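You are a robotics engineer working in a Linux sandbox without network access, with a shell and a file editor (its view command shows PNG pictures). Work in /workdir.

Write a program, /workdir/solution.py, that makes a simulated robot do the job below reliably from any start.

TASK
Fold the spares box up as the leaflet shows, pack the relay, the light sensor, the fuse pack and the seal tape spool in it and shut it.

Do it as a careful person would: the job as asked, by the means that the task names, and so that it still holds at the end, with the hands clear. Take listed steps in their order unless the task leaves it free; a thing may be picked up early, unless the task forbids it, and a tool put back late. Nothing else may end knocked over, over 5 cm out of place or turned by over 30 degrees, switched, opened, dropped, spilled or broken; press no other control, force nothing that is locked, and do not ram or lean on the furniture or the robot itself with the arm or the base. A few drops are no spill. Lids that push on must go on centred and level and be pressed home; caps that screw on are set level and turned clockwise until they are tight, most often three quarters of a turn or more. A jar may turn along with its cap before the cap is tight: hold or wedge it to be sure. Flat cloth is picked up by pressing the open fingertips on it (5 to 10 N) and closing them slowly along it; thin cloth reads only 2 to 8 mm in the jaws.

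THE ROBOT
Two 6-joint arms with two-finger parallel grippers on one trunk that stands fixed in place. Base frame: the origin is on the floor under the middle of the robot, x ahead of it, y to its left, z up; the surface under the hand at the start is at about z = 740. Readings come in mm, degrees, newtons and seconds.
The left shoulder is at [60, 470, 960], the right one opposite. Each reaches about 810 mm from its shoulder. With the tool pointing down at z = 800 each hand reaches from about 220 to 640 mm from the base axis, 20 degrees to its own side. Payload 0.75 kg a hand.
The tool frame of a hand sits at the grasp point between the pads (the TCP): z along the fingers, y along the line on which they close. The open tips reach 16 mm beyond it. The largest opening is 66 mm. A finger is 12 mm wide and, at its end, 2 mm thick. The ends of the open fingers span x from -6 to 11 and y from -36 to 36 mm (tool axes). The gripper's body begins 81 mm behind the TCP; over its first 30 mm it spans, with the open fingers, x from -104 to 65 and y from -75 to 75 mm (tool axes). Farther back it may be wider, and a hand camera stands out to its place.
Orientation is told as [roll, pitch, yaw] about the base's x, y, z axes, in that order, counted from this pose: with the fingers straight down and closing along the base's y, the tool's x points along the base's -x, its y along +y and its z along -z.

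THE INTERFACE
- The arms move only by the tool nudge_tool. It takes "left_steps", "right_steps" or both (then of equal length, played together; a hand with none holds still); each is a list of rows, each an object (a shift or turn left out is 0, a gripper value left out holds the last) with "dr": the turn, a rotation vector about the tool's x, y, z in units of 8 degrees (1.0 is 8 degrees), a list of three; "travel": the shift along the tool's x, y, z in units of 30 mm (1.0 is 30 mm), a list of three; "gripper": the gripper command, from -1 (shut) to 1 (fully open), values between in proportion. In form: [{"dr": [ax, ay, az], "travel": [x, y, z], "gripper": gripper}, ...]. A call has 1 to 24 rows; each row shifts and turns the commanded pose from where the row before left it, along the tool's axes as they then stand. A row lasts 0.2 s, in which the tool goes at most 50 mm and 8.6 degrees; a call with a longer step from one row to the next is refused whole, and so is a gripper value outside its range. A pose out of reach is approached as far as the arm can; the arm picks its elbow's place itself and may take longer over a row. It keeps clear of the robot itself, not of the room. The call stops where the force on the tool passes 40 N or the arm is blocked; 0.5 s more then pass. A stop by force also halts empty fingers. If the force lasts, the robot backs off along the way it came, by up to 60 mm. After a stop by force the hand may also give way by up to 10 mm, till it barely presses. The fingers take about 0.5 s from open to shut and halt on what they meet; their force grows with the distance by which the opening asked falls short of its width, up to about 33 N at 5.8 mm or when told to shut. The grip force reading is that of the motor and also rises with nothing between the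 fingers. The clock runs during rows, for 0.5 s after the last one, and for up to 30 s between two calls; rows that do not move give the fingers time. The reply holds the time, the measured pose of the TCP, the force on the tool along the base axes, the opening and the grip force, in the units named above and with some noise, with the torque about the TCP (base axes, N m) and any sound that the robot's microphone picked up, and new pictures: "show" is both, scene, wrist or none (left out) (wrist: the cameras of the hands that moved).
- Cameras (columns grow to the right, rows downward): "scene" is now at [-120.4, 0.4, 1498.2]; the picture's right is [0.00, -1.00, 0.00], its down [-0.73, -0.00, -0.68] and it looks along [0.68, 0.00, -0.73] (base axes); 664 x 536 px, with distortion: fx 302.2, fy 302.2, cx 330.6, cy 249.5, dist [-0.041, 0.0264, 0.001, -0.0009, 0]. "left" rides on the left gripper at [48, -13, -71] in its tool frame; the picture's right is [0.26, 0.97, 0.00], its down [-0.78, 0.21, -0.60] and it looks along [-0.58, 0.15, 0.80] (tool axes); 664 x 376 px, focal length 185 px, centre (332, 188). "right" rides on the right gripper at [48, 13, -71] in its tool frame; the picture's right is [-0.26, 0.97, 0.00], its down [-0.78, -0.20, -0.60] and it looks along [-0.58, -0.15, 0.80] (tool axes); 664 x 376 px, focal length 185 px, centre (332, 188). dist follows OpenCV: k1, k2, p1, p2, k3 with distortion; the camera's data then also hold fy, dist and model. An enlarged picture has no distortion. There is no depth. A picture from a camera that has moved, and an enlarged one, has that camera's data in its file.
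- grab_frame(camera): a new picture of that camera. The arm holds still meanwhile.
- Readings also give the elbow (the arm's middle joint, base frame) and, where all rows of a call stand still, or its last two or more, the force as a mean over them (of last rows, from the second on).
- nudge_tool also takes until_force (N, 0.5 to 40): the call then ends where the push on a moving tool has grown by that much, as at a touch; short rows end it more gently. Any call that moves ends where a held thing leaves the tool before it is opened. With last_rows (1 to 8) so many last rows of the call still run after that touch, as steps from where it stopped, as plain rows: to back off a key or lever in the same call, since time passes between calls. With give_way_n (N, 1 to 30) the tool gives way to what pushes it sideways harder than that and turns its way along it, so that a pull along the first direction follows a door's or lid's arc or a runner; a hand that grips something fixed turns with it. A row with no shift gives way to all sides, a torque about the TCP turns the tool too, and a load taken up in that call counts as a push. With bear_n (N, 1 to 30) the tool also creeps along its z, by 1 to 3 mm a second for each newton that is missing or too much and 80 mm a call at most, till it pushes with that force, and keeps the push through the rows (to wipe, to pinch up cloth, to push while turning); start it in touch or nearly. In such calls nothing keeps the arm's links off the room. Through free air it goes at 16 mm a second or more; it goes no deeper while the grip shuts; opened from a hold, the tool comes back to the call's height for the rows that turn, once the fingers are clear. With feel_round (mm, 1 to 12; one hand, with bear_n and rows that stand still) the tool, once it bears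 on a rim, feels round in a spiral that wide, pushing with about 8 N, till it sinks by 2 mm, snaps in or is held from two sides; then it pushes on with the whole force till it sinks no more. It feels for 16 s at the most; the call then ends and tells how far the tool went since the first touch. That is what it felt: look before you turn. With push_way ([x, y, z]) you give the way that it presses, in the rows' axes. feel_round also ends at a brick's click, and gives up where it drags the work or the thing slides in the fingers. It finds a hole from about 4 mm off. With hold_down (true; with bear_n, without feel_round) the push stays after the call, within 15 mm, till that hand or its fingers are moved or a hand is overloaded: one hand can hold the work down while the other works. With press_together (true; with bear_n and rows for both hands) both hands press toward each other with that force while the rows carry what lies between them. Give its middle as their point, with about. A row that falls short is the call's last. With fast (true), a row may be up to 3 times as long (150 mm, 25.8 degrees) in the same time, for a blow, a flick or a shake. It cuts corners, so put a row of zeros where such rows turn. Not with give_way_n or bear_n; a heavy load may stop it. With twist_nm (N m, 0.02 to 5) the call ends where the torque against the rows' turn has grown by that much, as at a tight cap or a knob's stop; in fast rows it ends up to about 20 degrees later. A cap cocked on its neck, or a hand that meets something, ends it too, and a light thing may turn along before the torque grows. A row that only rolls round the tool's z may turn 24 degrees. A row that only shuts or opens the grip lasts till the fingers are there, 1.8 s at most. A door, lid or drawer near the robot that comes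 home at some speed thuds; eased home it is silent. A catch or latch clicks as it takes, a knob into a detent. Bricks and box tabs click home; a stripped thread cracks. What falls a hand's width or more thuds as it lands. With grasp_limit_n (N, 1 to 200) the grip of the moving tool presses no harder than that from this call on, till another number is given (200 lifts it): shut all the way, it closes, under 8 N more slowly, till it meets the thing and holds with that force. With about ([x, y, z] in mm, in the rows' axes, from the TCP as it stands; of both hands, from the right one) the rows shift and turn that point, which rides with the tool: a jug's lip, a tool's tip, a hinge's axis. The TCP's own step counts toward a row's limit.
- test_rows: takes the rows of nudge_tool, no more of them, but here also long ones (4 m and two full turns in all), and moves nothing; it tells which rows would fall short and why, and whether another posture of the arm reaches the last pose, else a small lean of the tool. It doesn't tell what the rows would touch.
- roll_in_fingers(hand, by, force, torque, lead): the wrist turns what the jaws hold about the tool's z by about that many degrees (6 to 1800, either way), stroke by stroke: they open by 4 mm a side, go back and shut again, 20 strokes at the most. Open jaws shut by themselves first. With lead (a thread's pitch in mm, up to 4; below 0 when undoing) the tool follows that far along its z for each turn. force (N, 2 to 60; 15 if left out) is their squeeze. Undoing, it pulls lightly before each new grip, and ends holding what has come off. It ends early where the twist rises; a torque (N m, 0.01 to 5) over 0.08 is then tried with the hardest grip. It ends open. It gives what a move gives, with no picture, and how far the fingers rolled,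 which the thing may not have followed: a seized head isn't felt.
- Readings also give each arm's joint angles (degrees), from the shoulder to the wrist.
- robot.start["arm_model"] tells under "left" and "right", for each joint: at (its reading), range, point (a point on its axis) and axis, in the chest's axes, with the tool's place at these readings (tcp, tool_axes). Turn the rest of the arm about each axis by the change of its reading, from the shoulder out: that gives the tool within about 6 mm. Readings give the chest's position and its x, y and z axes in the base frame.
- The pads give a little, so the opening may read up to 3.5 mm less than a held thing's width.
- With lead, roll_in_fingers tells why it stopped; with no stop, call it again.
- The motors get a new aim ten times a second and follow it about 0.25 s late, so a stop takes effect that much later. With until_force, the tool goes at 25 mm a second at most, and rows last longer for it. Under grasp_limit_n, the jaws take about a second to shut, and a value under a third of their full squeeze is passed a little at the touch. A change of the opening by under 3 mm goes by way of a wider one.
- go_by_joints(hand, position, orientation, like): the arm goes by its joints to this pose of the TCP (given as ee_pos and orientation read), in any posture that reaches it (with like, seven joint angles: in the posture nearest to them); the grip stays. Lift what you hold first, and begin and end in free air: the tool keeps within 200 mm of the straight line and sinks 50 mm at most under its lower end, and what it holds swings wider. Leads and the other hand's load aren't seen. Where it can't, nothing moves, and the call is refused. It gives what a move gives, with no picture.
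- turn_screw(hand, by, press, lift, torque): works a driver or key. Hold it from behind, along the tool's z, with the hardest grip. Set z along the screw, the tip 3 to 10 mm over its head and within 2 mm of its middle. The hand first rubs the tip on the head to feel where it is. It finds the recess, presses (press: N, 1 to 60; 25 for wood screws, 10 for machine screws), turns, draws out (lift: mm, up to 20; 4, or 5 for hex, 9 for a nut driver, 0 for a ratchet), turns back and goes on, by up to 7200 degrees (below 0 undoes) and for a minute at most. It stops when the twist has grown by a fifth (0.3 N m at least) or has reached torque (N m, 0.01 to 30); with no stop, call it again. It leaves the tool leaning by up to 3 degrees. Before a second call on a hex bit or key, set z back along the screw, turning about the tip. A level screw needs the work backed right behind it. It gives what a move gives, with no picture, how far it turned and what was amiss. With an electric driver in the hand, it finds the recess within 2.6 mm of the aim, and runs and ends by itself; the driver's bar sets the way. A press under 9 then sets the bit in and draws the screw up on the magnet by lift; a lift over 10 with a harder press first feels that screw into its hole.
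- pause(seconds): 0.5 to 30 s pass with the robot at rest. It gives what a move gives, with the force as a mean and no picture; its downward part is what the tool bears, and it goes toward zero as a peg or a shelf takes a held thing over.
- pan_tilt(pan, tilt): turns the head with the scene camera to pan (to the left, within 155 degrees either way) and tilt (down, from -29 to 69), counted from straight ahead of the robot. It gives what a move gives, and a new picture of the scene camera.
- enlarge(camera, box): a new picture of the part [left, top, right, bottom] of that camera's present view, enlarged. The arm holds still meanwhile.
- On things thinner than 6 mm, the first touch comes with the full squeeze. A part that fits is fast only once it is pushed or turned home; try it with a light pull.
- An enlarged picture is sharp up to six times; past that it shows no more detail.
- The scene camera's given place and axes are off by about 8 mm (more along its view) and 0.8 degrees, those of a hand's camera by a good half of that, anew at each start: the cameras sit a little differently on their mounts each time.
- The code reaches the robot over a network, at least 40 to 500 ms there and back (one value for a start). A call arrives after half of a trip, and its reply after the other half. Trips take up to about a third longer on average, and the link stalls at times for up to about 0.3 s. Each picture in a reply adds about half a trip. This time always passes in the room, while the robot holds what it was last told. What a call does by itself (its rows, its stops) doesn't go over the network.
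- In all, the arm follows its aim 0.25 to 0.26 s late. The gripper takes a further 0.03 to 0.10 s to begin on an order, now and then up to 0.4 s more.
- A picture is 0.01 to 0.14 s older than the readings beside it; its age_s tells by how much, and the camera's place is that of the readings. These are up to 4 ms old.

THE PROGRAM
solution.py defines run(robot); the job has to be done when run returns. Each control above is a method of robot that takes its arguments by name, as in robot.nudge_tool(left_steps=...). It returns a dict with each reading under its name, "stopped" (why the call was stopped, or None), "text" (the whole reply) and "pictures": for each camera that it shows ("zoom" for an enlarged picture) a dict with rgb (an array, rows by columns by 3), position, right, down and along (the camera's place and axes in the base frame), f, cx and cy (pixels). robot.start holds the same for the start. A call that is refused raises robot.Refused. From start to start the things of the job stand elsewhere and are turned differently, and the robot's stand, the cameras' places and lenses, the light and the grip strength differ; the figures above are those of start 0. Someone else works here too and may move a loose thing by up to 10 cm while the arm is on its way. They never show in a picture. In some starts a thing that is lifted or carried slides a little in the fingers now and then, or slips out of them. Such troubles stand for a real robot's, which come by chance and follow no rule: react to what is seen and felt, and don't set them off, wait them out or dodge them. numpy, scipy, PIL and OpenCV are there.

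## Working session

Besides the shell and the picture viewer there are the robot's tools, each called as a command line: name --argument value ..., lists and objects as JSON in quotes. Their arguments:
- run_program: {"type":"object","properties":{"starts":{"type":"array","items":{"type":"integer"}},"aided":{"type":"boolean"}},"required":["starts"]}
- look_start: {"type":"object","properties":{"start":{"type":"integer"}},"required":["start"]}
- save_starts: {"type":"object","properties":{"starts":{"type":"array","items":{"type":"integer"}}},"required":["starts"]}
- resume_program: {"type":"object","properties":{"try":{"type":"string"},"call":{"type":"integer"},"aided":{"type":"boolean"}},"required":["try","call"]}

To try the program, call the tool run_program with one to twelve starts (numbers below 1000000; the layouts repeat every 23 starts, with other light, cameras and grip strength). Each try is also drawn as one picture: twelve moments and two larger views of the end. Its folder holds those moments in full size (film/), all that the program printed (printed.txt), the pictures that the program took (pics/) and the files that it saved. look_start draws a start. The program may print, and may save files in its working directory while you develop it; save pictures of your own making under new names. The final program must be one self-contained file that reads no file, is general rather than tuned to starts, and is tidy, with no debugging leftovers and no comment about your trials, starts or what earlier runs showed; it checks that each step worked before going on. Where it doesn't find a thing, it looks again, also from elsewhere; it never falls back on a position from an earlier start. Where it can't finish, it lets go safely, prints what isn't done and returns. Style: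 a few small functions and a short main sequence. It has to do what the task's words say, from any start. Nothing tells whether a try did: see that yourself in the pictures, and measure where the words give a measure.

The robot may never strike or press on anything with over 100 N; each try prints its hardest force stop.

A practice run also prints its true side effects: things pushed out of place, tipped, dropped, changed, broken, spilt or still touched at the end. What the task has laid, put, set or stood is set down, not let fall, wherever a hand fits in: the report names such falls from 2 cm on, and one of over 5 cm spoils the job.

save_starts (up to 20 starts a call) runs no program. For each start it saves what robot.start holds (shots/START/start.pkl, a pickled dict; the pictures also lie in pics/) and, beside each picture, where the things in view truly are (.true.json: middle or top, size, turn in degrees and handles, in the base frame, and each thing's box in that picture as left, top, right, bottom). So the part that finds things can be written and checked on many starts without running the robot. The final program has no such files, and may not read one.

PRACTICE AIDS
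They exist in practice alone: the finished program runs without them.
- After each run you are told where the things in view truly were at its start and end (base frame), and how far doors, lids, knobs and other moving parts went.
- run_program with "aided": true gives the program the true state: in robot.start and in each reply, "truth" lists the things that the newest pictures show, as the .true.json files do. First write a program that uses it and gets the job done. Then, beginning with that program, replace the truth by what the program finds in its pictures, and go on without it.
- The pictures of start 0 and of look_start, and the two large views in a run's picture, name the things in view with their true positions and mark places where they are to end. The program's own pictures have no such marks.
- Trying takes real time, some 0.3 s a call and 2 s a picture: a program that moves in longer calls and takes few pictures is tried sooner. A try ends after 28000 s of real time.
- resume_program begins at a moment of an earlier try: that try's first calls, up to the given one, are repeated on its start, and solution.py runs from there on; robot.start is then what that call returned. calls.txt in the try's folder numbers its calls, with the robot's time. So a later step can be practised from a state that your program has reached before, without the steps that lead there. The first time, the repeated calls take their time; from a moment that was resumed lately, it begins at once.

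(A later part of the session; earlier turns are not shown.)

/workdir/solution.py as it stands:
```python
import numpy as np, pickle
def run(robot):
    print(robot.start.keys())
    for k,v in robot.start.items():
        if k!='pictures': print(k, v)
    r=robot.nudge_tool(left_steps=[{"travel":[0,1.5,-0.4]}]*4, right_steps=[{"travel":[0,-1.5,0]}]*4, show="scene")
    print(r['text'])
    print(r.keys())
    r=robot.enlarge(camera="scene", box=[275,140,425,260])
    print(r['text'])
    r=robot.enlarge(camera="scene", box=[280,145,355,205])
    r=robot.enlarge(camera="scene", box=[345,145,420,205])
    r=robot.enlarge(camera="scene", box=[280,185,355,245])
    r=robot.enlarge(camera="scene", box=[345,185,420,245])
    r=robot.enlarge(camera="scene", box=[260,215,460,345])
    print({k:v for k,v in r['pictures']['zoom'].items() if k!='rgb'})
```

View /workdir/pics/ov0.png

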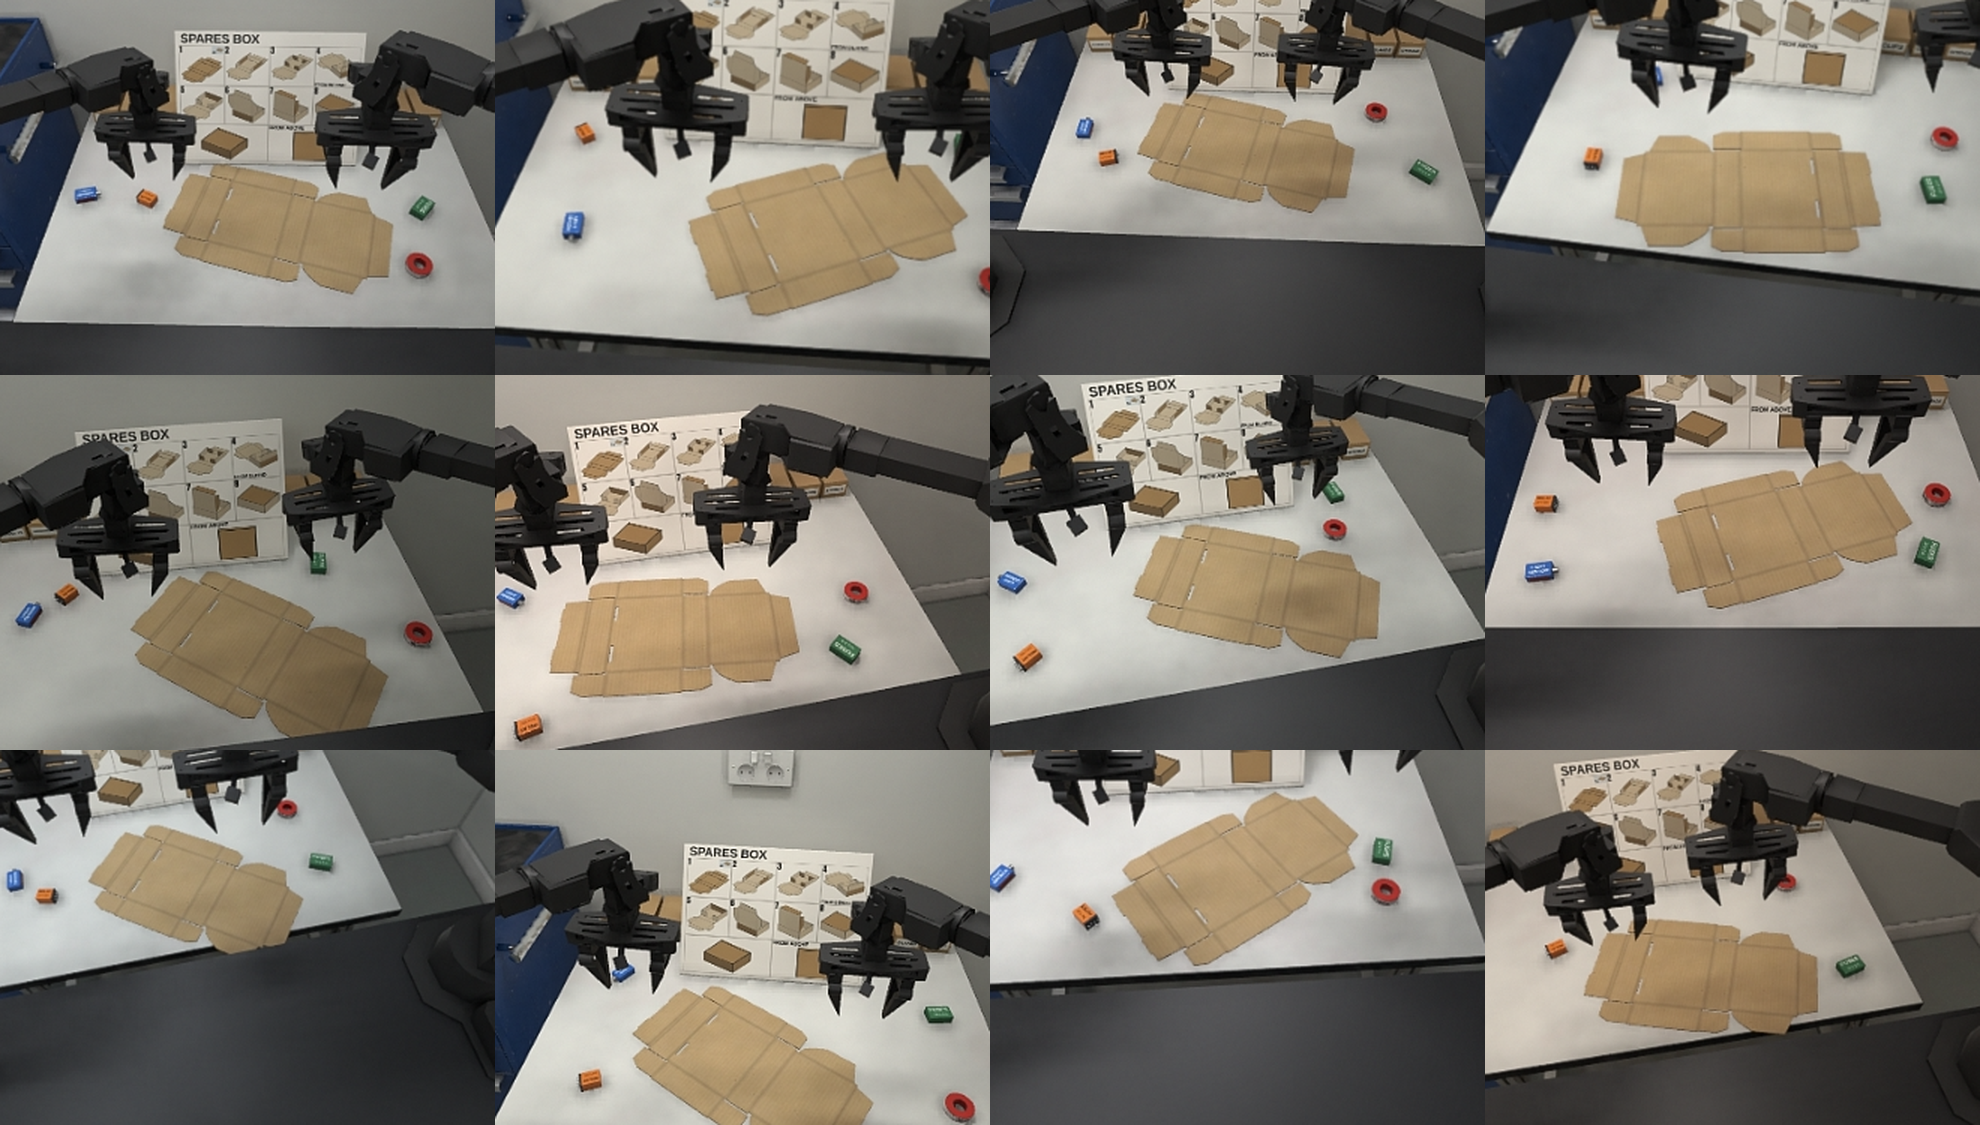

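View /workdir/pics/ov1.png

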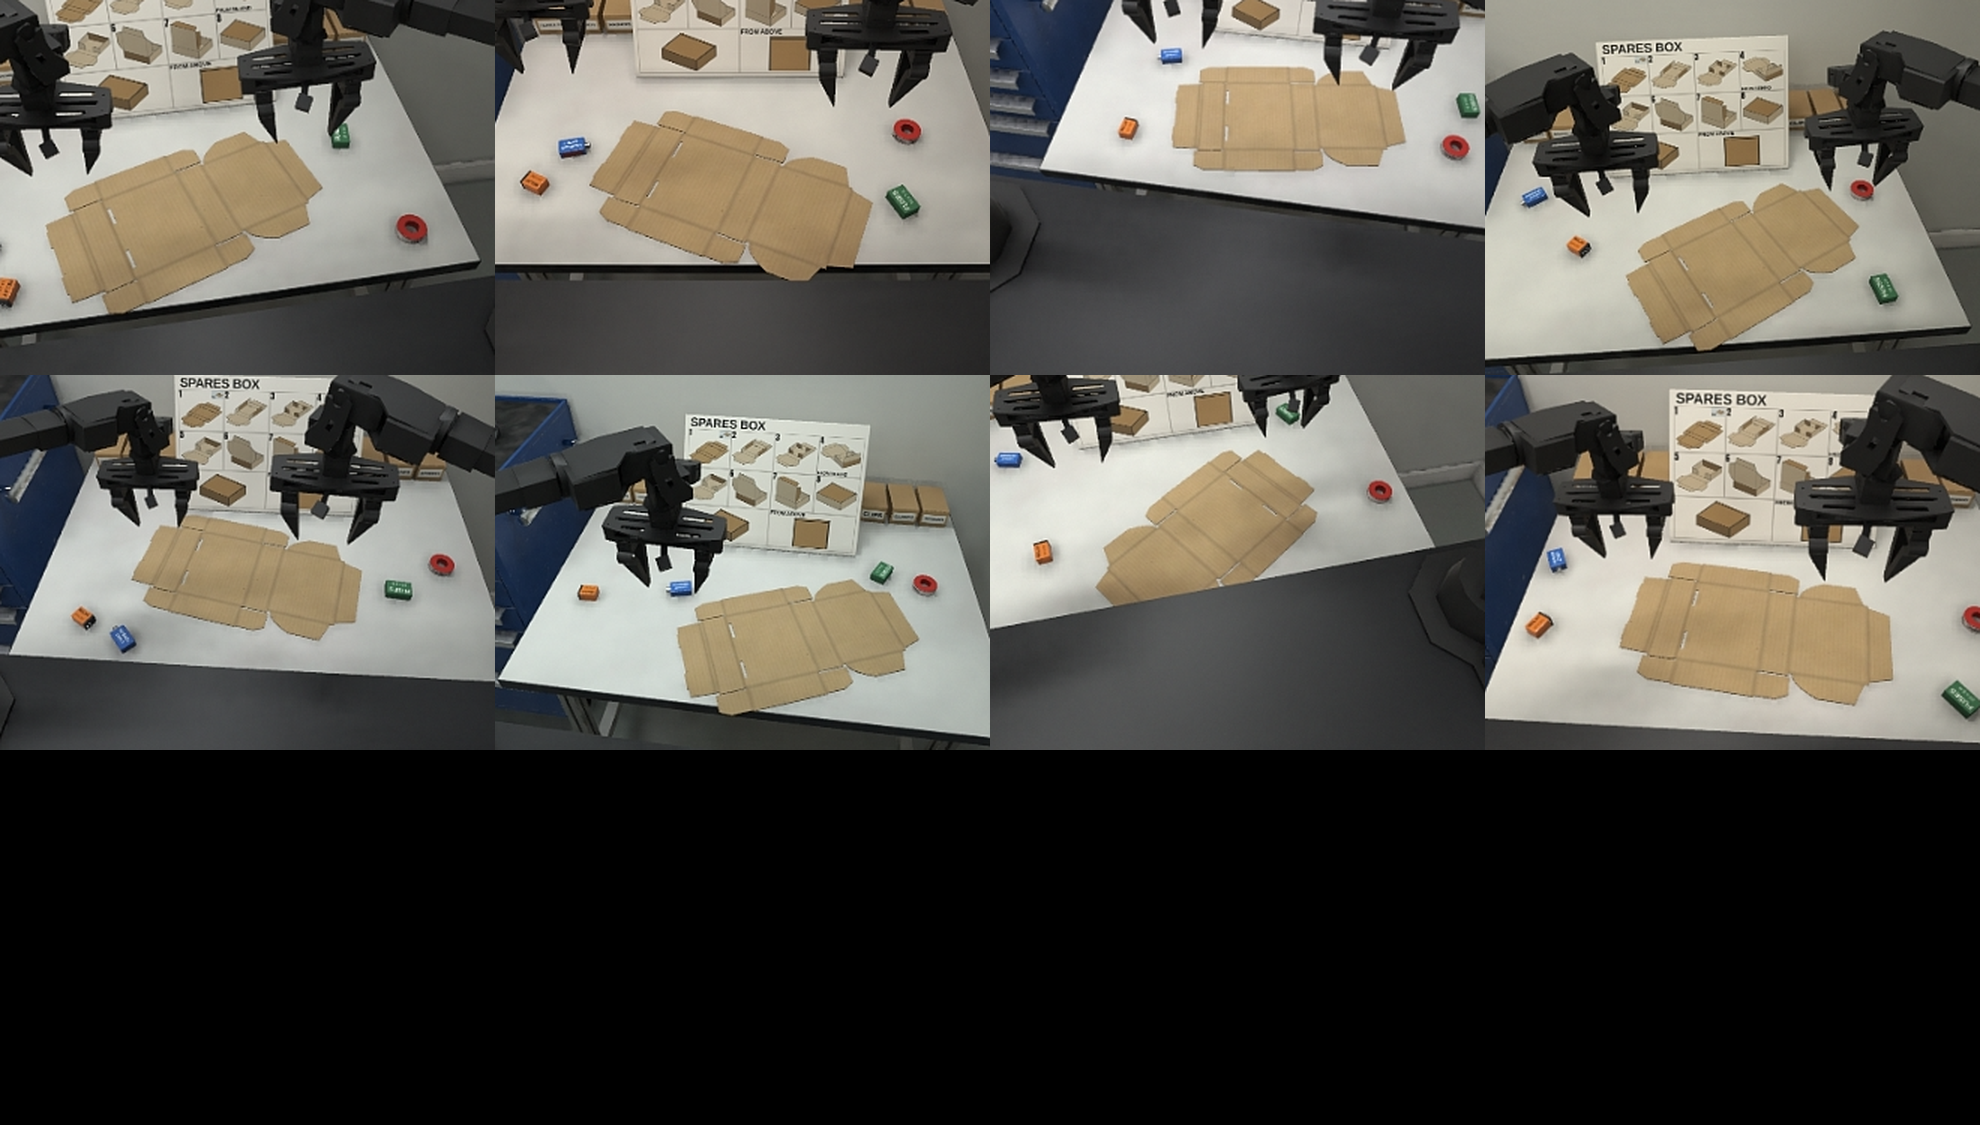

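```bash
cd /workdir; cat > geo.py <<'EOF'
import json,glob,pickle,numpy as np
from collections import defaultdict
A=defaultdict(lambda: defaultdict(list))
for s in range(20):
    T={}
    for c in ['scene','left','right']:
        for t in json.load(open(f'shots/{s}/pics/000_{c}.true.json'))['things']: T[t['name']]=t
    b=T['spares box']; c=np.array(b['centre']); 
    a=np.radians(b['yaw'])
    R=np.array([[np.cos(a),-np.sin(a),0],[np.sin(a),np.cos(a),0],[0,0,1]])
    for n,t in T.items():
        if n.startswith('spares box '):
            for k in ['centre','pivot','top']:
                if k in t: A[n][k].append(R.T@(np.array(t[k])-c))
            if 'handles' in t: A[n]['h'].append(R.T@(np.array(t['handles'][0])-c))
            if 'axis' in t: A[n]['axis'].append(R.T@(np.array(t['axis'])))
for n in sorted(A):
    print(n,len(A[n].get('centre',[])),{k:np.round(np.mean(v,0),1).tolist() for k,v in A[n].items()})
d=pickle.load(open('shots/0/start.pkl','rb'))
import pprint; pprint.pprint(d['arm_model'],width=200)
EOF
python3 geo.py; tail -30 runs/002_start0/printed.txt | cut -c1-600 | head -5; grep -n "times" -B30 runs/002_start0/printed.txt | cut -c1-300 | tail -8
```

```text
spares box back wall 17 {'centre': [-0.2, 95.7, 0.0], 'pivot': [-0.2, 71.6, 0.0], 'axis': [1.0, 0.0, 0.0]}
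spares box front wall 20 {'centre': [0.1, -95.8, 0.0], 'pivot': [0.1, -71.6, 0.0], 'axis': [-1.0, -0.0, 0.0]}
spares box inner wall 15 {'centre': [0.3, -150.2, 0.0], 'pivot': [0.3, -126.4, 0.0], 'h': [0.5, -165.7, 0.0], 'axis': [-1.0, -0.0, 0.0]}
spares box inside 0 {'top': [-0.0, 1.6, 2.0]}
spares box left back ear 5 {'centre': [-110.8, 94.9, 0.0], 'pivot': [-111.5, 67.8, 0.0], 'h': [-101.2, 115.5, 0.0], 'axis': [1.0, 0.0, 0.0]}
spares box left front ear 12 {'centre': [-110.3, -97.7, 0.0], 'pivot': [-111.0, -68.5, 0.0], 'h': [-100.6, -120.5, 0.0], 'axis': [-1.0, -0.0, 0.0]}
spares box left lid wing 7 {'centre': [-100.6, 189.1, 0.0], 'pivot': [-82.3, 186.2, 0.0], 'h': [-114.3, 200.3, 0.0], 'axis': [-0.0, 1.0, 0.0]}
spares box left side 9 {'centre': [-110.8, -0.2, 0.0], 'pivot': [-86.6, -0.4, 0.0], 'axis': [-0.0, 1.0, 0.0]}
spares box lid 17 {'centre': [-0.2, 186.1, 0.0], 'pivot': [-0.0, 119.6, 0.0], 'axis': [1.0, 0.0, 0.0]}
spares box lid flap 9 {'centre': [-0.5, 272.3, 0.0], 'pivot': [-0.5, 252.7, 0.0], 'h': [-0.3, 284.6, 0.0], 'axis': [1.0, 0.0, 0.0]}
spares box right back ear 16 {'centre': [110.2, 95.4, 0.0], 'pivot': [111.0, 68.3, 0.0], 'h': [106.0, 115.9, 0.0], 'axis': [1.0, 0.0, 0.0]}
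spares box right front ear 18 {'centre': [110.7, -97.4, 0.0], 'pivot': [111.3, -68.0, 0.0], 'h': [106.5, -120.1, 0.0], 'axis': [-1.0, -0.0, 0.0]}
spares box right lid wing 18 {'centre': [99.9, 189.4, 0.0], 'pivot': [81.7, 186.4, 0.0], 'h': [113.7, 200.3, 0.0], 'axis': [0.0, -1.0, 0.0]}
spares box right side 19 {'centre': [110.8, 0.2, 0.0], 'pivot': [86.6, 0.1, 0.0], 'axis': [0.0, -1.0, 0.0]}
spares box wall top 18 {'centre': [0.4, -123.3, 0.0], 'pivot': [0.4, -119.6, 0.0], 'axis': [-1.0, -0.0, 0.0]}
{'left': {'at': [43.85, 20.82, 0.0, 79.41, 0.03, 81.05, 43.57],
          'axis': [[0.0, 0.0, -1.0], [0.6928, 0.7211, 0.0], [0.0, 0.0, 0.0], [0.6928, 0.7211, 0.0], [-0.7096, 0.6818, 0.1776], [0.6928, 0.7212, -0.0006], [0.0165, -0.015, 0.9998]],
          'point': [[60.0, 470.0, -48.0], [60.0, 470.0, 0.0], [60.0, 470.0, 0.0], [177.0, 357.6, 259.2], [319.0, 221.2, 223.7], [389.9, 153.0, 206.0], [388.2, 154.6, 101.2]],
          'range': [[-175.0, 175.0], [-104.0, 70.0], [0.0, 0.0], [2.0, 178.0], [-175.0, 175.0], [-105.0, 126.0], [-175.0, 175.0]],
          'slides': [False, False, False, False, False, False, False],
          'tcp': [386.7, 156.0, 6.3],
          'tool_axes': [[-0.9999, 0.0039, 0.0158], [0.0042, 0.9999, 0.015], [-0.0157, 0.015, -0.9998]]},
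 'right': {'at': [50.33, 7.74, 0.0, 84.85, 0.12, 88.56, 50.03],
           'axis': [[0.0, 0.0, 1.0], [-0.7698, 0.6383, 0.0], [0.0, 0.0, 0.0], [-0.7698, 0.6383, 0.0], [0.6377, 0.769, -0.0452], [-0.7697, 0.6384, 0.002], [-0.0144, -0.0142, -0.9998]],
           'point': [[60.0, -470.0, -48.1], [60.0, -470.0, 0.0], [60.0, -470.0, 0.0], [123.5, -393.5, 289.2], [251.0, -239.7, 280.2], [314.8, -162.8, 275.7], [313.3, -164.3, 170.9]],
           'range': [[-175.0, 175.0], [-104.0, 70.0], [0.0, 0.0], [2.0, 178.0], [-175.0, 175.0], [-105.0, 126.0], [-175.0, 175.0]],
           'slides': [False, False, False, False, False, False, False],
           'tcp': [312.0, -165.6, 76.0],
           'tool_axes': [[-0.9999, -0.0043, 0.0137], [-0.0045, 0.9999, -0.0142], [-0.0136, -0.0142, -0.9998]]}}
chest position [-0.1, -0.0, 960.1]
chest axes [[1.0, 0.0, 0.0], [0.0, 1.0, 0.0], [0.0, 0.0, 1.0]]
head pan, tilt [0.2, 47.2]
truth [{'name': 'spares box', 'centre': [466.0, -14.0, 741.0], 'size': [173.0, 143.0, 3.0], 'yaw': 164.0, 'tilt': 0, 'foot_top_z': [740.0, 743.0]}, {'name': 'relay', 'centre': [506.0, 218.0, 750.0], 'size': [43.0, 27.0, 21.0], 'yaw': 64.0, 'tilt': 0, 'foot_top_z': [740.0, 761.0]}, {'name': 'spares box inside', 'top': [465.0, -15.0, 743.0], 'size': [146.0, 106.0], 'yaw': 164.0}, {'name': 'light sensor', 'centre': [516.0, 350.0, 749.0], 'size': [55.0, 30.0, 18.0], 'yaw': -75.0, 'tilt': 0, 'foot_top_z': [740.0, 758.0]}, {'name': 'fuse pack', 'centre': [489.0, -383.0, 749.0], 'size': [50.0, 32.0, 
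arm_model {'left': {'at': [43.85, 20.82, 0.0, 79.41, 0.03, 81.05, 43.57], 'range': [[-175.0, 175.0], [-104.0, 70.0], [0.0, 0.0], [2.0, 178.0], [-175.0, 175.0], [-105.0, 126.0], [-175.0, 175.0]], 'point': [[60.0, 470.0, -48.0], [60.0, 470.0, 0.0], [60.0, 470.0, 0.0], [177.0, 357.6, 259.2], [319.0, 221.2, 223.7], [389.9, 153.0, 206.0], [388.2, 154.6, 101.2]], 'axis': [[0.0, 0.0, -1.0], [0.6928, 0.7211, 0.0], [0.0, 0.0, 0.0], [0.6928, 0.7211, 0.0], [-0.7096, 0.6818, 0.1776], [0.6928, 0.7212, -0.0006], [0.0165, -0.015, 0.9998]], 'slides': [False, False, False, False, False, False, False], 'tcp': [
61-right_elbow: [48.4, -476.9, 1267.0]
62-left joints allow a turn about the tool's z of: [190.0, -150.0]
63-right joints allow a turn about the tool's z of: [150.0, -200.0]
64-chest position: [-0.1, -0.0, 960.1]
65-chest axes: [[1.0, 0.0, 0.0], [0.0, 1.0, 0.0], [0.0, 0.0, 1.0]]
66-head pan, tilt: [0.2, 47.2]
67-dict_keys(['stopped', 'text', 't', 'left_ee_pos', 'left_orientation', 'left_contact_force', 'left_wrist_torque', 'left_finger_gap', 'left_finger_force', 'left_joint angles', 'left_elbow', 'right_ee_pos', 'right_orientation', 'right_contact_force', 'right_wrist_torque', 'right_finger_gap', 'right_
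68:4.39 times; it has an f, cx and cy of its own
```

```bash
cd /workdir; cat > rect.py <<'EOF'
import json,numpy as np,cv2
im=cv2.imread('runs/002_start0/pics/007_zoom.png'); c=json.load(open('runs/002_start0/pics/007_zoom.json'))
print(c)
a=np.radians(164.2); R=np.array([[np.cos(a),-np.sin(a),0],[np.sin(a),np.cos(a),0],[0,0,1]])
S=3
v,u=np.meshgrid(np.arange(-200,320,1/S),np.arange(-170,170,1/S))
P=np.stack([u,v,np.zeros_like(u)],-1)@R.T+[466,-14,743]-np.array(c['position'])
z=P@c['along']; X=P@c['right']/z*c['f']+c['cx']; Y=P@c['down']/z*c['f']+c['cy']
o=cv2.remap(im,X.astype('f4'),Y.astype('f4'),cv2.INTER_CUBIC)
for k in range(-200,320,20):
    cv2.line(o,((k+200)*S,0),((k+200)*S,15),(0,0,255)); cv2.putText(o,str(k),((k+200)*S,25),0,0.4,(0,0,255))
for k in range(-160,170,20):
    cv2.line(o,(0,(k+170)*S),(15,(k+170)*S),(0,0,255)); cv2.putText(o,str(k),(15,(k+170)*S),0,0.4,(0,0,255))
cv2.imwrite('pics/rect.png',o)
EOF
python3 rect.py
```

```text
{'position': [-120.4, 0.4, 1498.2], 'right': [0.0036, -1.0, 0.0], 'down': [-0.7343, -0.0026, -0.6788], 'along': [0.6788, 0.0024, -0.7343], 'f': 994.7, 'cx': 233.3, 'cy': 166.9, 'age_s': 0.102}
```

View /workdir/pics/rect.png

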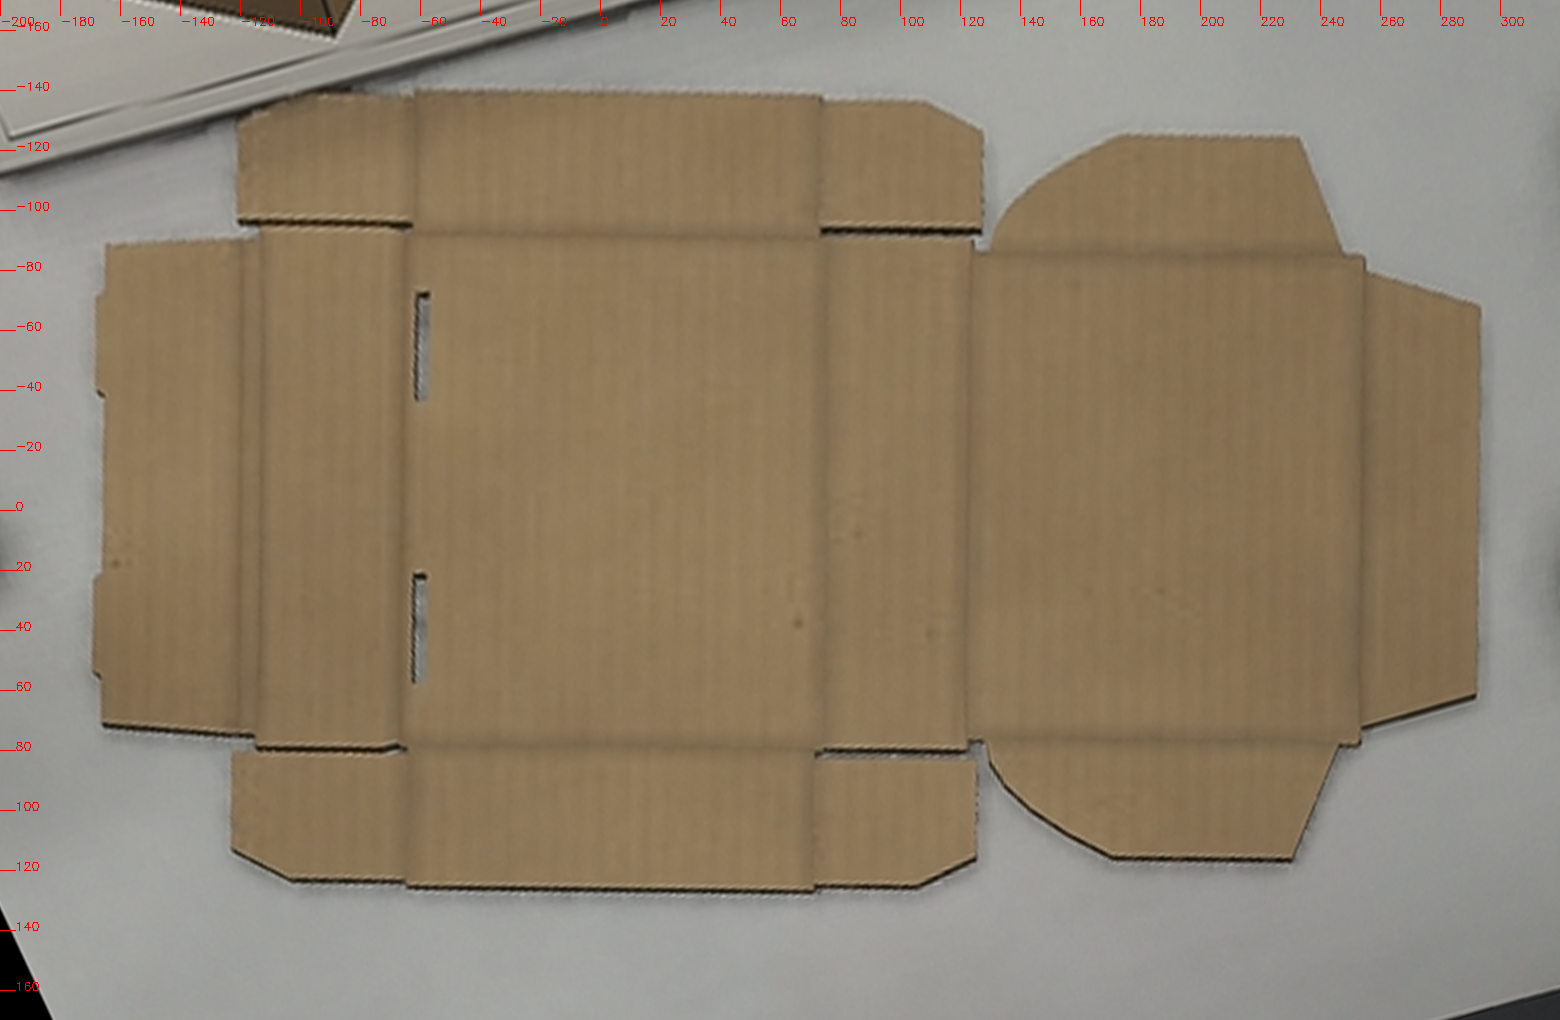

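```bash
mkdir -p /workdir/dev; cd /workdir; cat > dev/base0.py <<'EOF'
import numpy as np, pickle, cv2
from scipy.spatial.transform import Rotation as Rot
np.set_printoptions(precision=1, suppress=True, linewidth=200)
R0=np.diag([-1.,1,-1])
def ori(o): return Rot.from_euler('xyz',o,degrees=True).as_matrix()@R0
def rpy(R): return Rot.from_matrix(R@R0).as_euler('xyz',degrees=True)
class Bot:
    def __init__(s,robot):
        s.r=robot; s.last=robot.start
        s.cmd={h:s.pose(h) for h in('left','right')}
    def pose(s,h): return np.array(s.last[h+'_ee_pos']),ori(s.last[h+'_orientation'])
    def rows(s,h,way,step=30,turn=7,grip=None):
        p,R=s.cmd[h]; out=[]
        for q,Q in way:
            q=np.array(q,float)
            rv=Rot.from_matrix(R.T@Q).as_rotvec()
            n=max(1,int(np.ceil(max(np.linalg.norm(q-p)/step,np.degrees(np.linalg.norm(rv))/turn))))
            d=(q-p)/n
            for i in range(n):
                row={'travel':list(R.T@d/30),'dr':list(np.degrees(rv)/n/8)}
                if grip is not None: row['gripper']=grip
                out.append(row); R=R@Rot.from_rotvec(rv/n).as_matrix()
            p=q;R=Q
        s.cmd[h]=(p,R); return out
    def go(s,h,way,step=30,turn=7,grip=None,**kw):
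        rows=s.rows(h,way,step,turn,grip)
        for i in range(0,len(rows),24):
            s.last=s.r.nudge_tool(**{h+'_steps':rows[i:i+24]},**kw)
            if s.last['stopped']: print('STOP',s.last['stopped']); break
        s.rep(h); return s.last
    def rep(s,h):
        p,R=s.pose(h); q,Q=s.cmd[h]
        print(f"t={s.last['t']:.1f}",h,'at',p,rpy(R),'err',p-q,np.degrees(Rot.from_matrix(R@Q.T).as_rotvec()),'F',s.last[h+'_contact_force'],'gap',s.last[h+'_finger_gap'])
EOF
cat > dev/e1.py <<'EOF'
def run(robot):
    b=Bot(robot)
    b.go('left',[([300,330,1000],ori([0,0,0]))])
    b.go('right',[([330,-50,900],ori([0,0,0]))])
    for i in range(3): b.go('right',[b.cmd['right']])
    print(b.last['text'])
    robot.enlarge(camera='scene',box=[270,150,450,330])
    b.go('right',[([330,-50,900],ori([0,0,90]))],grip=-1)
    b.go('right',[b.cmd['right']])
    robot.enlarge(camera='scene',box=[270,150,450,330])
    b.go('right',[([330,-50,900],ori([0,-45,0]))],grip=1)
    robot.enlarge(camera='scene',box=[270,170,450,350])
    b.go('right',[([330,-50,900],ori([60,0,0])@Rot.from_euler('z',-90,degrees=True).as_matrix())],grip=1)
    robot.enlarge(camera='scene',box=[310,170,490,350])
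    b.go('left',[([330,120,950],ori([-50,0,0])@Rot.from_euler('z',90,degrees=True).as_matrix())],grip=1,show='both')
    b.go('right',[([330,-50,900],ori([0,0,0]))],grip=1)
    robot.grab_frame(camera='left')
    b.go('right',[([330,-50,900],ori([0,0,90]))],grip=-1)
    robot.grab_frame(camera='left')
    robot.grab_frame(camera='right')
EOF
cat dev/base0.py dev/e1.py > solution.py
```

```text
(no output)
```

run_program --starts '[0]' --aided true

```text
start 0: the program ran to its end; ended at 34 s after 19 calls; force stops 0; side effects: none; picture: runs/003_start0/film.png
truly, at the start (base frame, mm): spares box middle [466.0, -14.0, 741.0], turned 164.0 degrees; relay middle [506.0, 218.0, 750.0], turned 64.0 degrees; spares box inside top [465.0, -15.0, 743.0], turned 164.0 degrees; light sensor middle [516.0, 350.0, 749.0], turned -75.0 degrees; fuse pack middle [489.0, -383.0, 749.0], turned 138.0 degrees; seal tape spool middle [345.0, -340.0, 748.0], turned 47.0 degrees; spares box right front ear middle [386.0, 110.0, 741.0], turned to -0.0 degrees (shut 90.0, open 0.0); spares box inner wall middle [506.0, 131.0, 741.0], turned to 0.0 degrees (shut 90.0, open 0.0); spares box wall top middle [499.0, 105.0, 741.0], turned to -0.0 degrees (shut 90.0, open 0.0); spares box front wall middle [492.0, 79.0, 741.0], turned to -0.0 degrees (shut 90.0, open 0.0); spares box right side middle [359.0, 16.0, 741.0], turned to 0.0 degrees (shut 90.0, open 0.0); spares box right lid wing middle [318.0, -169.0, 741.0], turned to 0.0 degrees (shut 90.0, open 0.0); spares box right back ear middle [333.0, -75.0, 741.0], turned to 0.0 degrees (shut 90.0, open 0.0); spares box lid middle [415.0, -193.0, 741.0], turned to -0.0 degrees (shut 90.0, open 0.0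); spares box left front ear middle [598.0, 50.0, 741.0], turned to -0.0 degrees (shut 90.0, open 0.0); spares box lid flap middle [392.0, -276.0, 741.0], turned to 0.0 degrees (shut 90.0, open 0.0)
truly, at the end (base frame, mm): spares box middle [466.0, -14.0, 741.0], turned 164.0 degrees; relay middle [506.0, 218.0, 750.0], turned 64.0 degrees; spares box inside top [465.0, -15.0, 743.0], turned 164.0 degrees; light sensor middle [516.0, 350.0, 749.0], turned -75.0 degrees; fuse pack middle [489.0, -383.0, 749.0], turned 138.0 degrees; seal tape spool middle [345.0, -340.0, 748.0], turned 47.0 degrees; spares box right back ear middle [333.0, -75.0, 741.0], turned to 0.0 degrees (shut 90.0, open 0.0); spares box right side middle [359.0, 16.0, 741.0], turned to 0.0 degrees (shut 90.0, open 0.0); spares box right lid wing middle [318.0, -169.0, 741.0], turned to 0.0 degrees (shut 90.0, open 0.0); spares box back wall middle [440.0, -106.0, 741.0], turned to -0.0 degrees (shut 90.0, open 0.0); spares box right front ear middle [386.0, 110.0, 741.0], turned to -0.0 degrees (shut 90.0, open 0.0); spares box lid middle [415.0, -193.0, 741.0], turned to -0.0 degrees (shut 90.0, open 0.0); spares box front wall middle [492.0, 79.0, 741.0], turned to -0.0 degrees (shut 90.0, open 0.0); spares box wall top middle [499.0, 105.0, 741.0], turned to -0.0 degrees (shut 90.0, open 0.0); spares box inner wall middle [506.0, 131.0, 741.0], turned to 0.0 degrees (shut 90.0, open 0.0); spares box left back ear middle [546.0, -135.0, 741.0], turned to 0.0 degrees (shut 90.0, open 0.0)
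truly, parts that move: spares box right front ear turns from 90 (shut) to 0 (open) degrees: -0 at the start, -0 to -0 on the way, -0 at the end; spares box inner wall turns from 90 (shut) to 0 (open) degrees: 0 at the start, 0 to 0 on the way, 0 at the end; spares box wall top turns from 90 (shut) to 0 (open) degrees: -0 at the start, -0 to -0 on the way, -0 at the end; spares box front wall turns from 90 (shut) to 0 (open) degrees: -0 at the start, -0 to -0 on the way, -0 at the end; spares box right side turns from 90 (shut) to 0 (open) degrees: 0 at the start, 0 to 0 on the way, 0 at the end; spares box right lid wing turns from 90 (shut) to 0 (open) degrees: 0 at the start, 0 to 0 on the way, 0 at the end; spares box right back ear turns from 90 (shut) to 0 (open) degrees: 0 at the start, 0 to 0 on the way, 0 at the end; spares box lid turns from 90 (shut) to 0 (open) degrees: -0 at the start, -0 to -0 on the way, -0 at the end
t=2.1 left at [ 302.4  326.6 1000. ] [-0.2 -0.2  0.1] err [ 2.4 -3.4  0. ] [-0.2 -0.2  0.1] F [0.9, -1.0, 0.5] gap 66.4
t=4.4 right at [330.6 -52.9 900.2] [-0.7  0.1  0. ] err [ 0.6 -2.9  0.2] [-0.7  0.1  0. ] F [-2.0, -2.7, 0.1] gap 66.0
t=5.6 right at [330.8 -52.7 900.4] [-0.6  0.   0. ] err [ 0.8 -2.7  0.4] [-0.6  0.   0. ] F [-0.3, -2.6, -1.0] gap 66.0
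t=6.7 right at [330.8 -52.6 900.4] [-0.5  0.   0. ] err [ 0.8 -2.6  0.4] [-0.5  0.   0. ] F [-1.2, -1.7, 0.0] gap 66.0
t=7.7 right at [330.8 -52.5 900.4] [-0.5  0.   0. ] err [ 0.8 -2.5  0.4] [-0.5  0.   0. ] F [-0.8, -2.0, 0.3] gap 66.0
t: 7.7
left_ee_pos: [301.2, 328.1, 999.3]
left_orientation: [-0.5, -0.1, 0.1]
left_contact_force: [1.3, -2.0, -0.4]
left_mean force: [1.73, -1.31, 0.5]
left_wrist_torque: [0.01, 0.03, 0.0]
left_finger_gap: 66.4
left_finger_force: 0.0
left_joint angles: [30.2, -13.8, 0.0, 116.6, 0.4, 76.9, 30.1]
left_elbow: [49.6, 476.8, 1267.3]
right_ee_pos: [330.8, -52.5, 900.4]
right_orientation: [-0.5, 0.0, 0.0]
right_contact_force: [-0.8, -2.0, 0.3]
right_mean force: [-1.01, -1.65, 0.13]
right_wrist_torque: [-0.02, 0.02, 0.01]
right_finger_gap: 66.0
right_finger_force: 0.1
right_joint angles: [57.1, 32.3, 0.0, 73.5, -0.2, 74.7, 57.1]
right_elbow: [172.8, -290.6, 1180.2]
right joints allow a turn about the tool's z of: [110.0, -230.0]
chest position: [-0.1, -0.0, 960.1]
chest axes: [[1.0, 0.0, 0.0], [0.0, 1.0, 0.0], [0.0, 0.0, 1.0]]
head pan, tilt: [0.2, 47.2]
t=11.6 right at [331.1 -51.7 900.4] [ 0.   0.5 89.2] err [ 1.1 -1.7  0.4] [-0.5  0.  -0.8] F [-1.8, -3.2, -0.3] gap 0.1
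t=12.6 right at [331.1 -51.7 900.5] [ 0.   0.5 89.3] err [ 1.1 -1.7  0.5] [-0.5  0.  -0.7] F [-1.6, -2.3, 0.4] gap 0.1
t=17.0 right at [330.7 -53.1 900.8] [ -0.5 -45.    0.3] err [ 0.7 -3.1  0.8] [-0.4 -0.  -0.1] F [-0.3, -1.6, 0.6] gap 66.0
t=20.5 right at [327.9 -47.7 895.2] [  3.8 -53.6  51.4] err [-2.1  2.3 -4.8] [ -5.4   4.1 -35.4] F [0.5, 1.5, -1.0] gap 66.0
t=24.8 left at [327.  121.5 950. ] [  0.1 -49.8 -90.3] err [-3.   1.5  0. ] [ 0.2 -0.1 -0.2] F [-1.9, 0.3, -0.1] gap 66.4
t=29.4 right at [328.1 -49.8 901.1] [ -5.5   2.2 -35.2] err [-1.9  0.2  1.1] [ -4.6   3.8 -35.1] F [-1.6, -3.4, -0.3] gap 66.0
t=33.3 right at [328.7 -48.1 900.4] [ 2.4  5.8 54. ] err [-1.3  1.9  0.4] [ -4.9   4.1 -36.1] F [0.0, -0.4, 0.7] gap 0.1
```

```bash
cd /workdir; cat > mont.py <<'EOF'
import sys,glob
from PIL import Image, ImageDraw
def mont(files,out,cols=3,w=664):
    ims=[Image.open(f).convert('RGB') for f in files]
    ims=[i.resize((w,int(i.height*w/i.width)),Image.LANCZOS) for i in ims]
    rows=[ims[i:i+cols] for i in range(0,len(ims),cols)]
    H=sum(max(i.height for i in r) for r in rows)
    W=Image.new('RGB',(w*min(cols,len(ims)),H)); y=0;k=0
    for r in rows:
        for j,i in enumerate(r):
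            W.paste(i,(j*w,y)); ImageDraw.Draw(W).text((j*w+3,y+3),files[k].split('/')[-1],fill=(255,255,0)); k+=1
        y+=max(i.height for i in r)
    W.save(out)
if __name__=='__main__':
    run=sorted(glob.glob('runs/*'))[-1] if sys.argv[1]=='last' else glob.glob('runs/'+sys.argv[1]+'*')[0]
    cols=int(sys.argv[2]); w=int(sys.argv[3])
    fs=[f for f in sorted(glob.glob(run+'/pics/*.png')) if '/000_' not in f]
    if len(sys.argv)>4: fs=eval('fs['+sys.argv[4]+']') if ':' in sys.argv[4] else [fs[int(i)] for i in sys.argv[4].split(',')]
    print(run,len(fs)); mont(fs,'pics/m.png',cols,w)
EOF
python3 mont.py last 3 664
```

```text
runs/003_start0 9
```

View /workdir/pics/m.png

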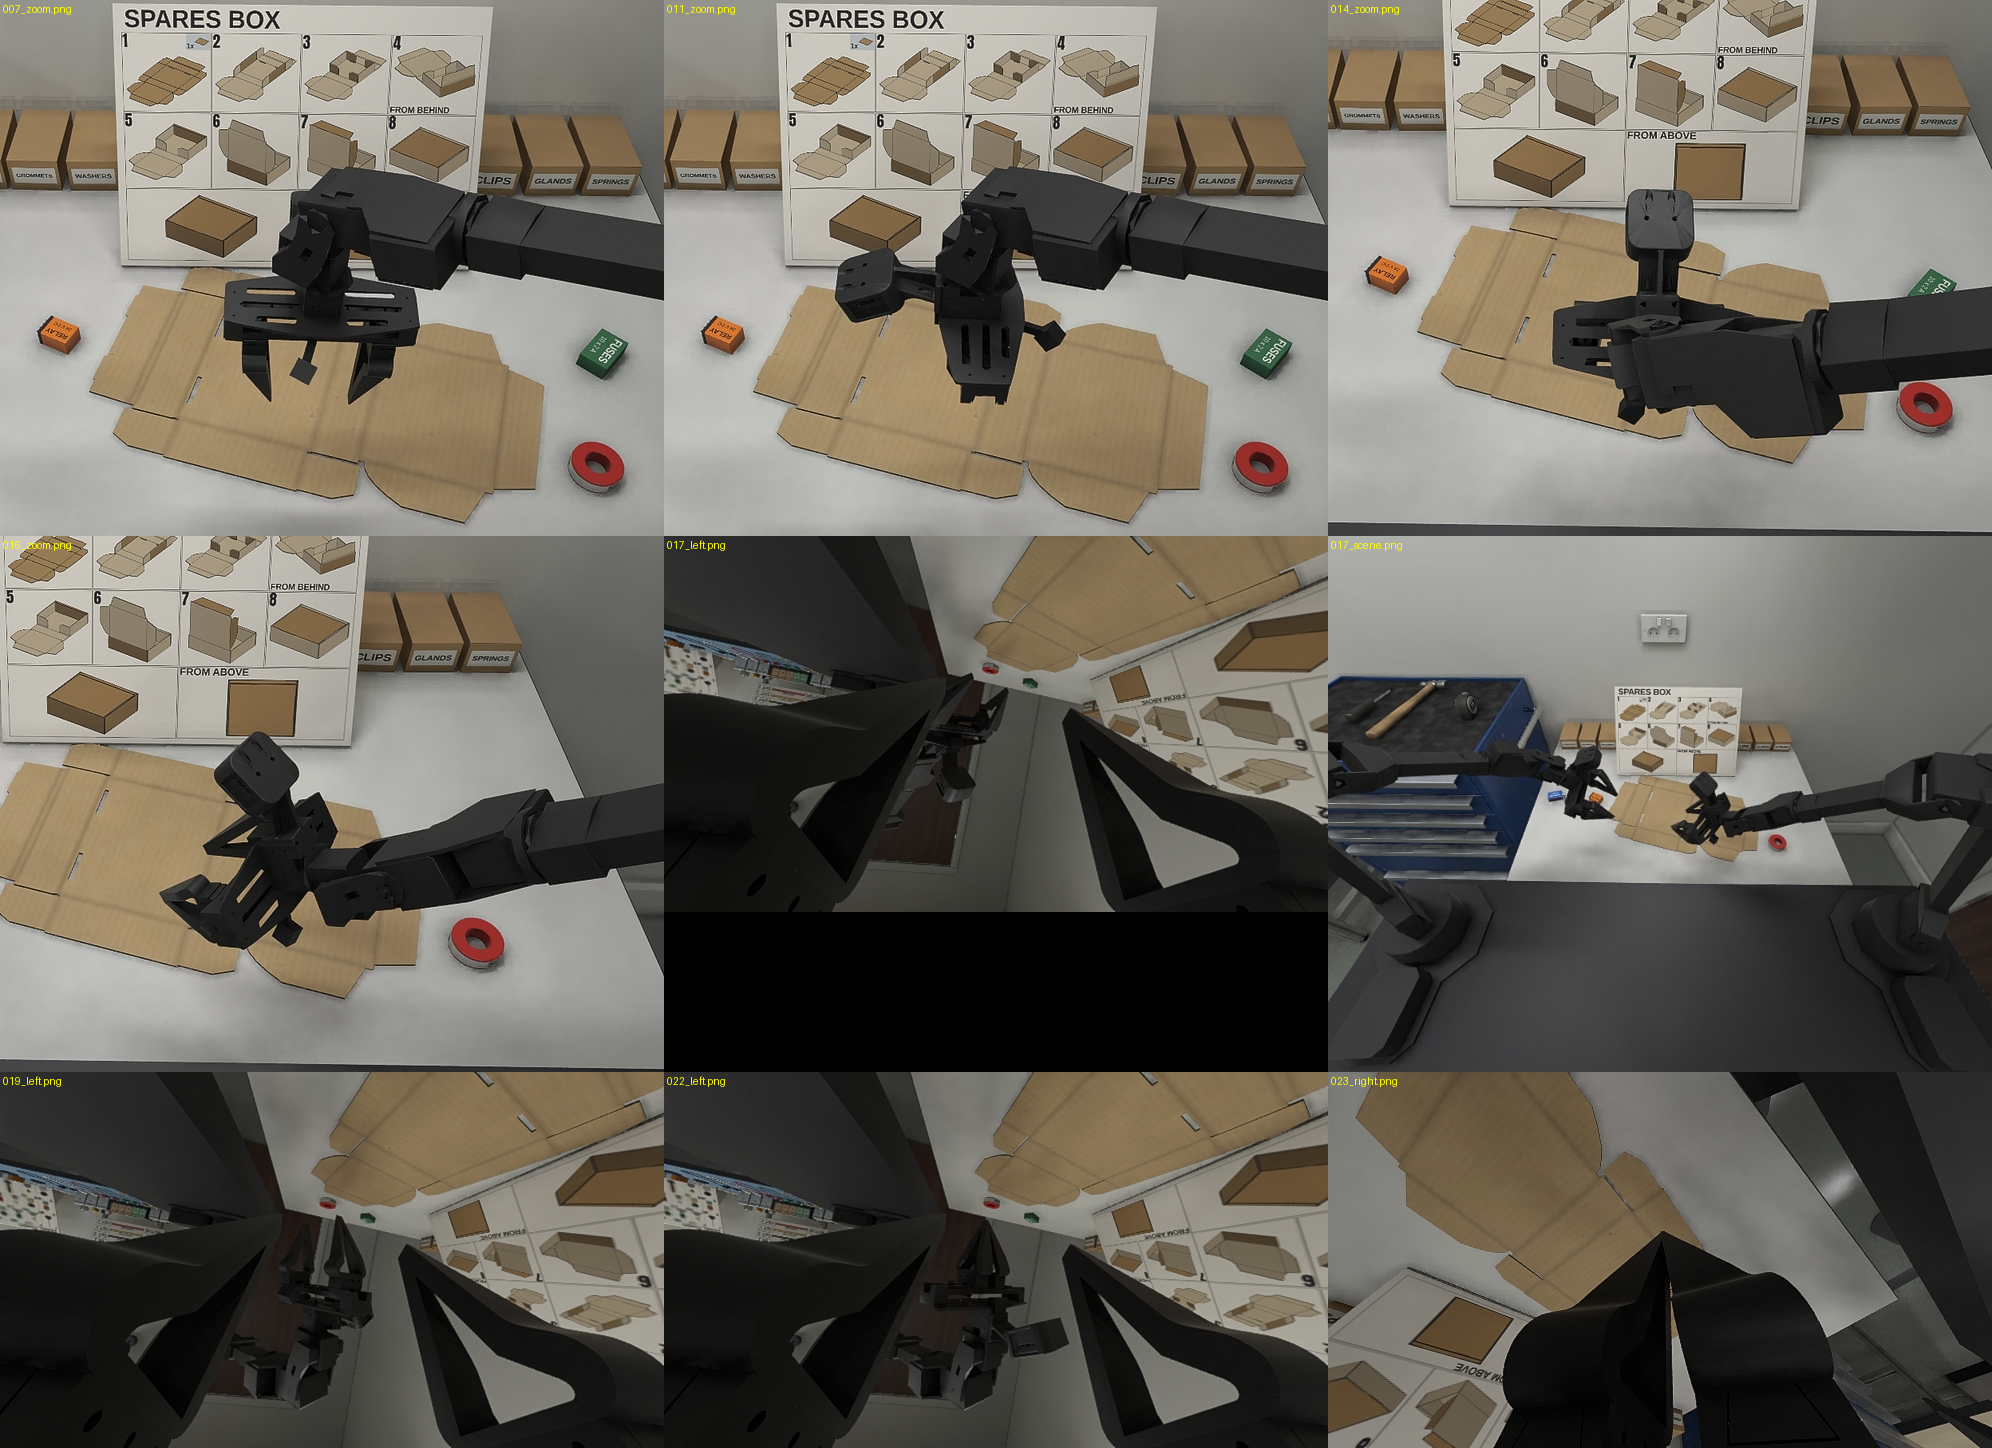

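```bash
cd /workdir; cat > dev/kin.py <<'EOF'
SH={'left':np.array([60.,470,960]),'right':np.array([60.,-470,960])}
def Rz(a): return Rot.from_euler('z',a,degrees=True).as_matrix()
def Ry(a): return Rot.from_euler('y',a,degrees=True).as_matrix()
def Rx(a): return Rot.from_euler('x',a,degrees=True).as_matrix()
def fk(model,q):
    M=np.eye(3); t=np.zeros(3)
    for i in range(7):
        if i==2: continue
        a=np.array(model['axis'][i]); a=a/np.linalg.norm(a); p=np.array(model['point'][i])
        r=Rot.from_rotvec(a*np.radians(q[i]-model['at'][i])).as_matrix()
        t=t+M@(p-r@p); M=M@r
    return M@np.array(model['tcp'])+t+[0,0,960], M@np.array(model['tool_axes']).T
def aim(z,x):
    z=np.array(z,float); z/=np.linalg.norm(z); x=np.array(x,float); x=x-z*(x@z); x/=np.linalg.norm(x)
    return np.stack([x,np.cross(z,x),z],1)
EOF
cat > dev/e2.py <<'EOF'
def proj(c,P):
    d=np.array(P)-c['position']; z=d@c['along']
    return np.array([d@c['right']/z*c['f']+c['cx'],d@c['down']/z*c['f']+c['cy']])
def run(robot):
    b=Bot(robot); cam=robot.start['pictures']['scene']
    def zoom(P,w=55):
        x,y=proj(cam,P); return robot.enlarge(camera='scene',box=[int(x-w),int(y-w*.8),int(x+w),int(y+w*.8)])
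    b.go('left',[([300,330,1000],ori([0,0,0]))])
    P=np.array([300,-100,1000]); ray=P-cam['position']; ray/=np.linalg.norm(ray)
    z=np.cross(ray,[1,0,0]); z/=np.linalg.norm(z); 
    if z[1]<0: z=-z
    print(z)
    for x,g in ((-ray,1),(-ray,-1),(np.cross(ray,z),-1)):
        R=aim(z,x); print(R)
        b.last=robot.go_by_joints(hand='right',position=list(P),orientation=list(rpy(R))); b.cmd['right']=(P,R)
        b.go('right',[(P,R)]*3,grip=g); print(b.last['right_joint angles'])
        zoom(P-z*50)
    R=ori([20,-15,0]); P=np.array([400,-250,900.])
    b.last=robot.go_by_joints(hand='right',position=list(P),orientation=list(rpy(R))); b.cmd['right']=(P,R)
    for zz in (780,765,760,757,754,751,748,745,742,739,736,742,748,754,760,780):
        b.go('right',[([420,-200,zz],R)]*3)
    print(b.last['truth'])
    for dx in (2,4,6,8,6,4,2,0,-2,-4):
        b.go('right',[([420+dx,-200,780],R)]*3)
    for dx in (2,4,6,8,6,4,2,0,-2,-4):
        b.go('right',[([420,-200+dx,780],R)]*3)
EOF
cat dev/base0.py dev/kin.py dev/e2.py > solution.py
```

```text
(no output)
```

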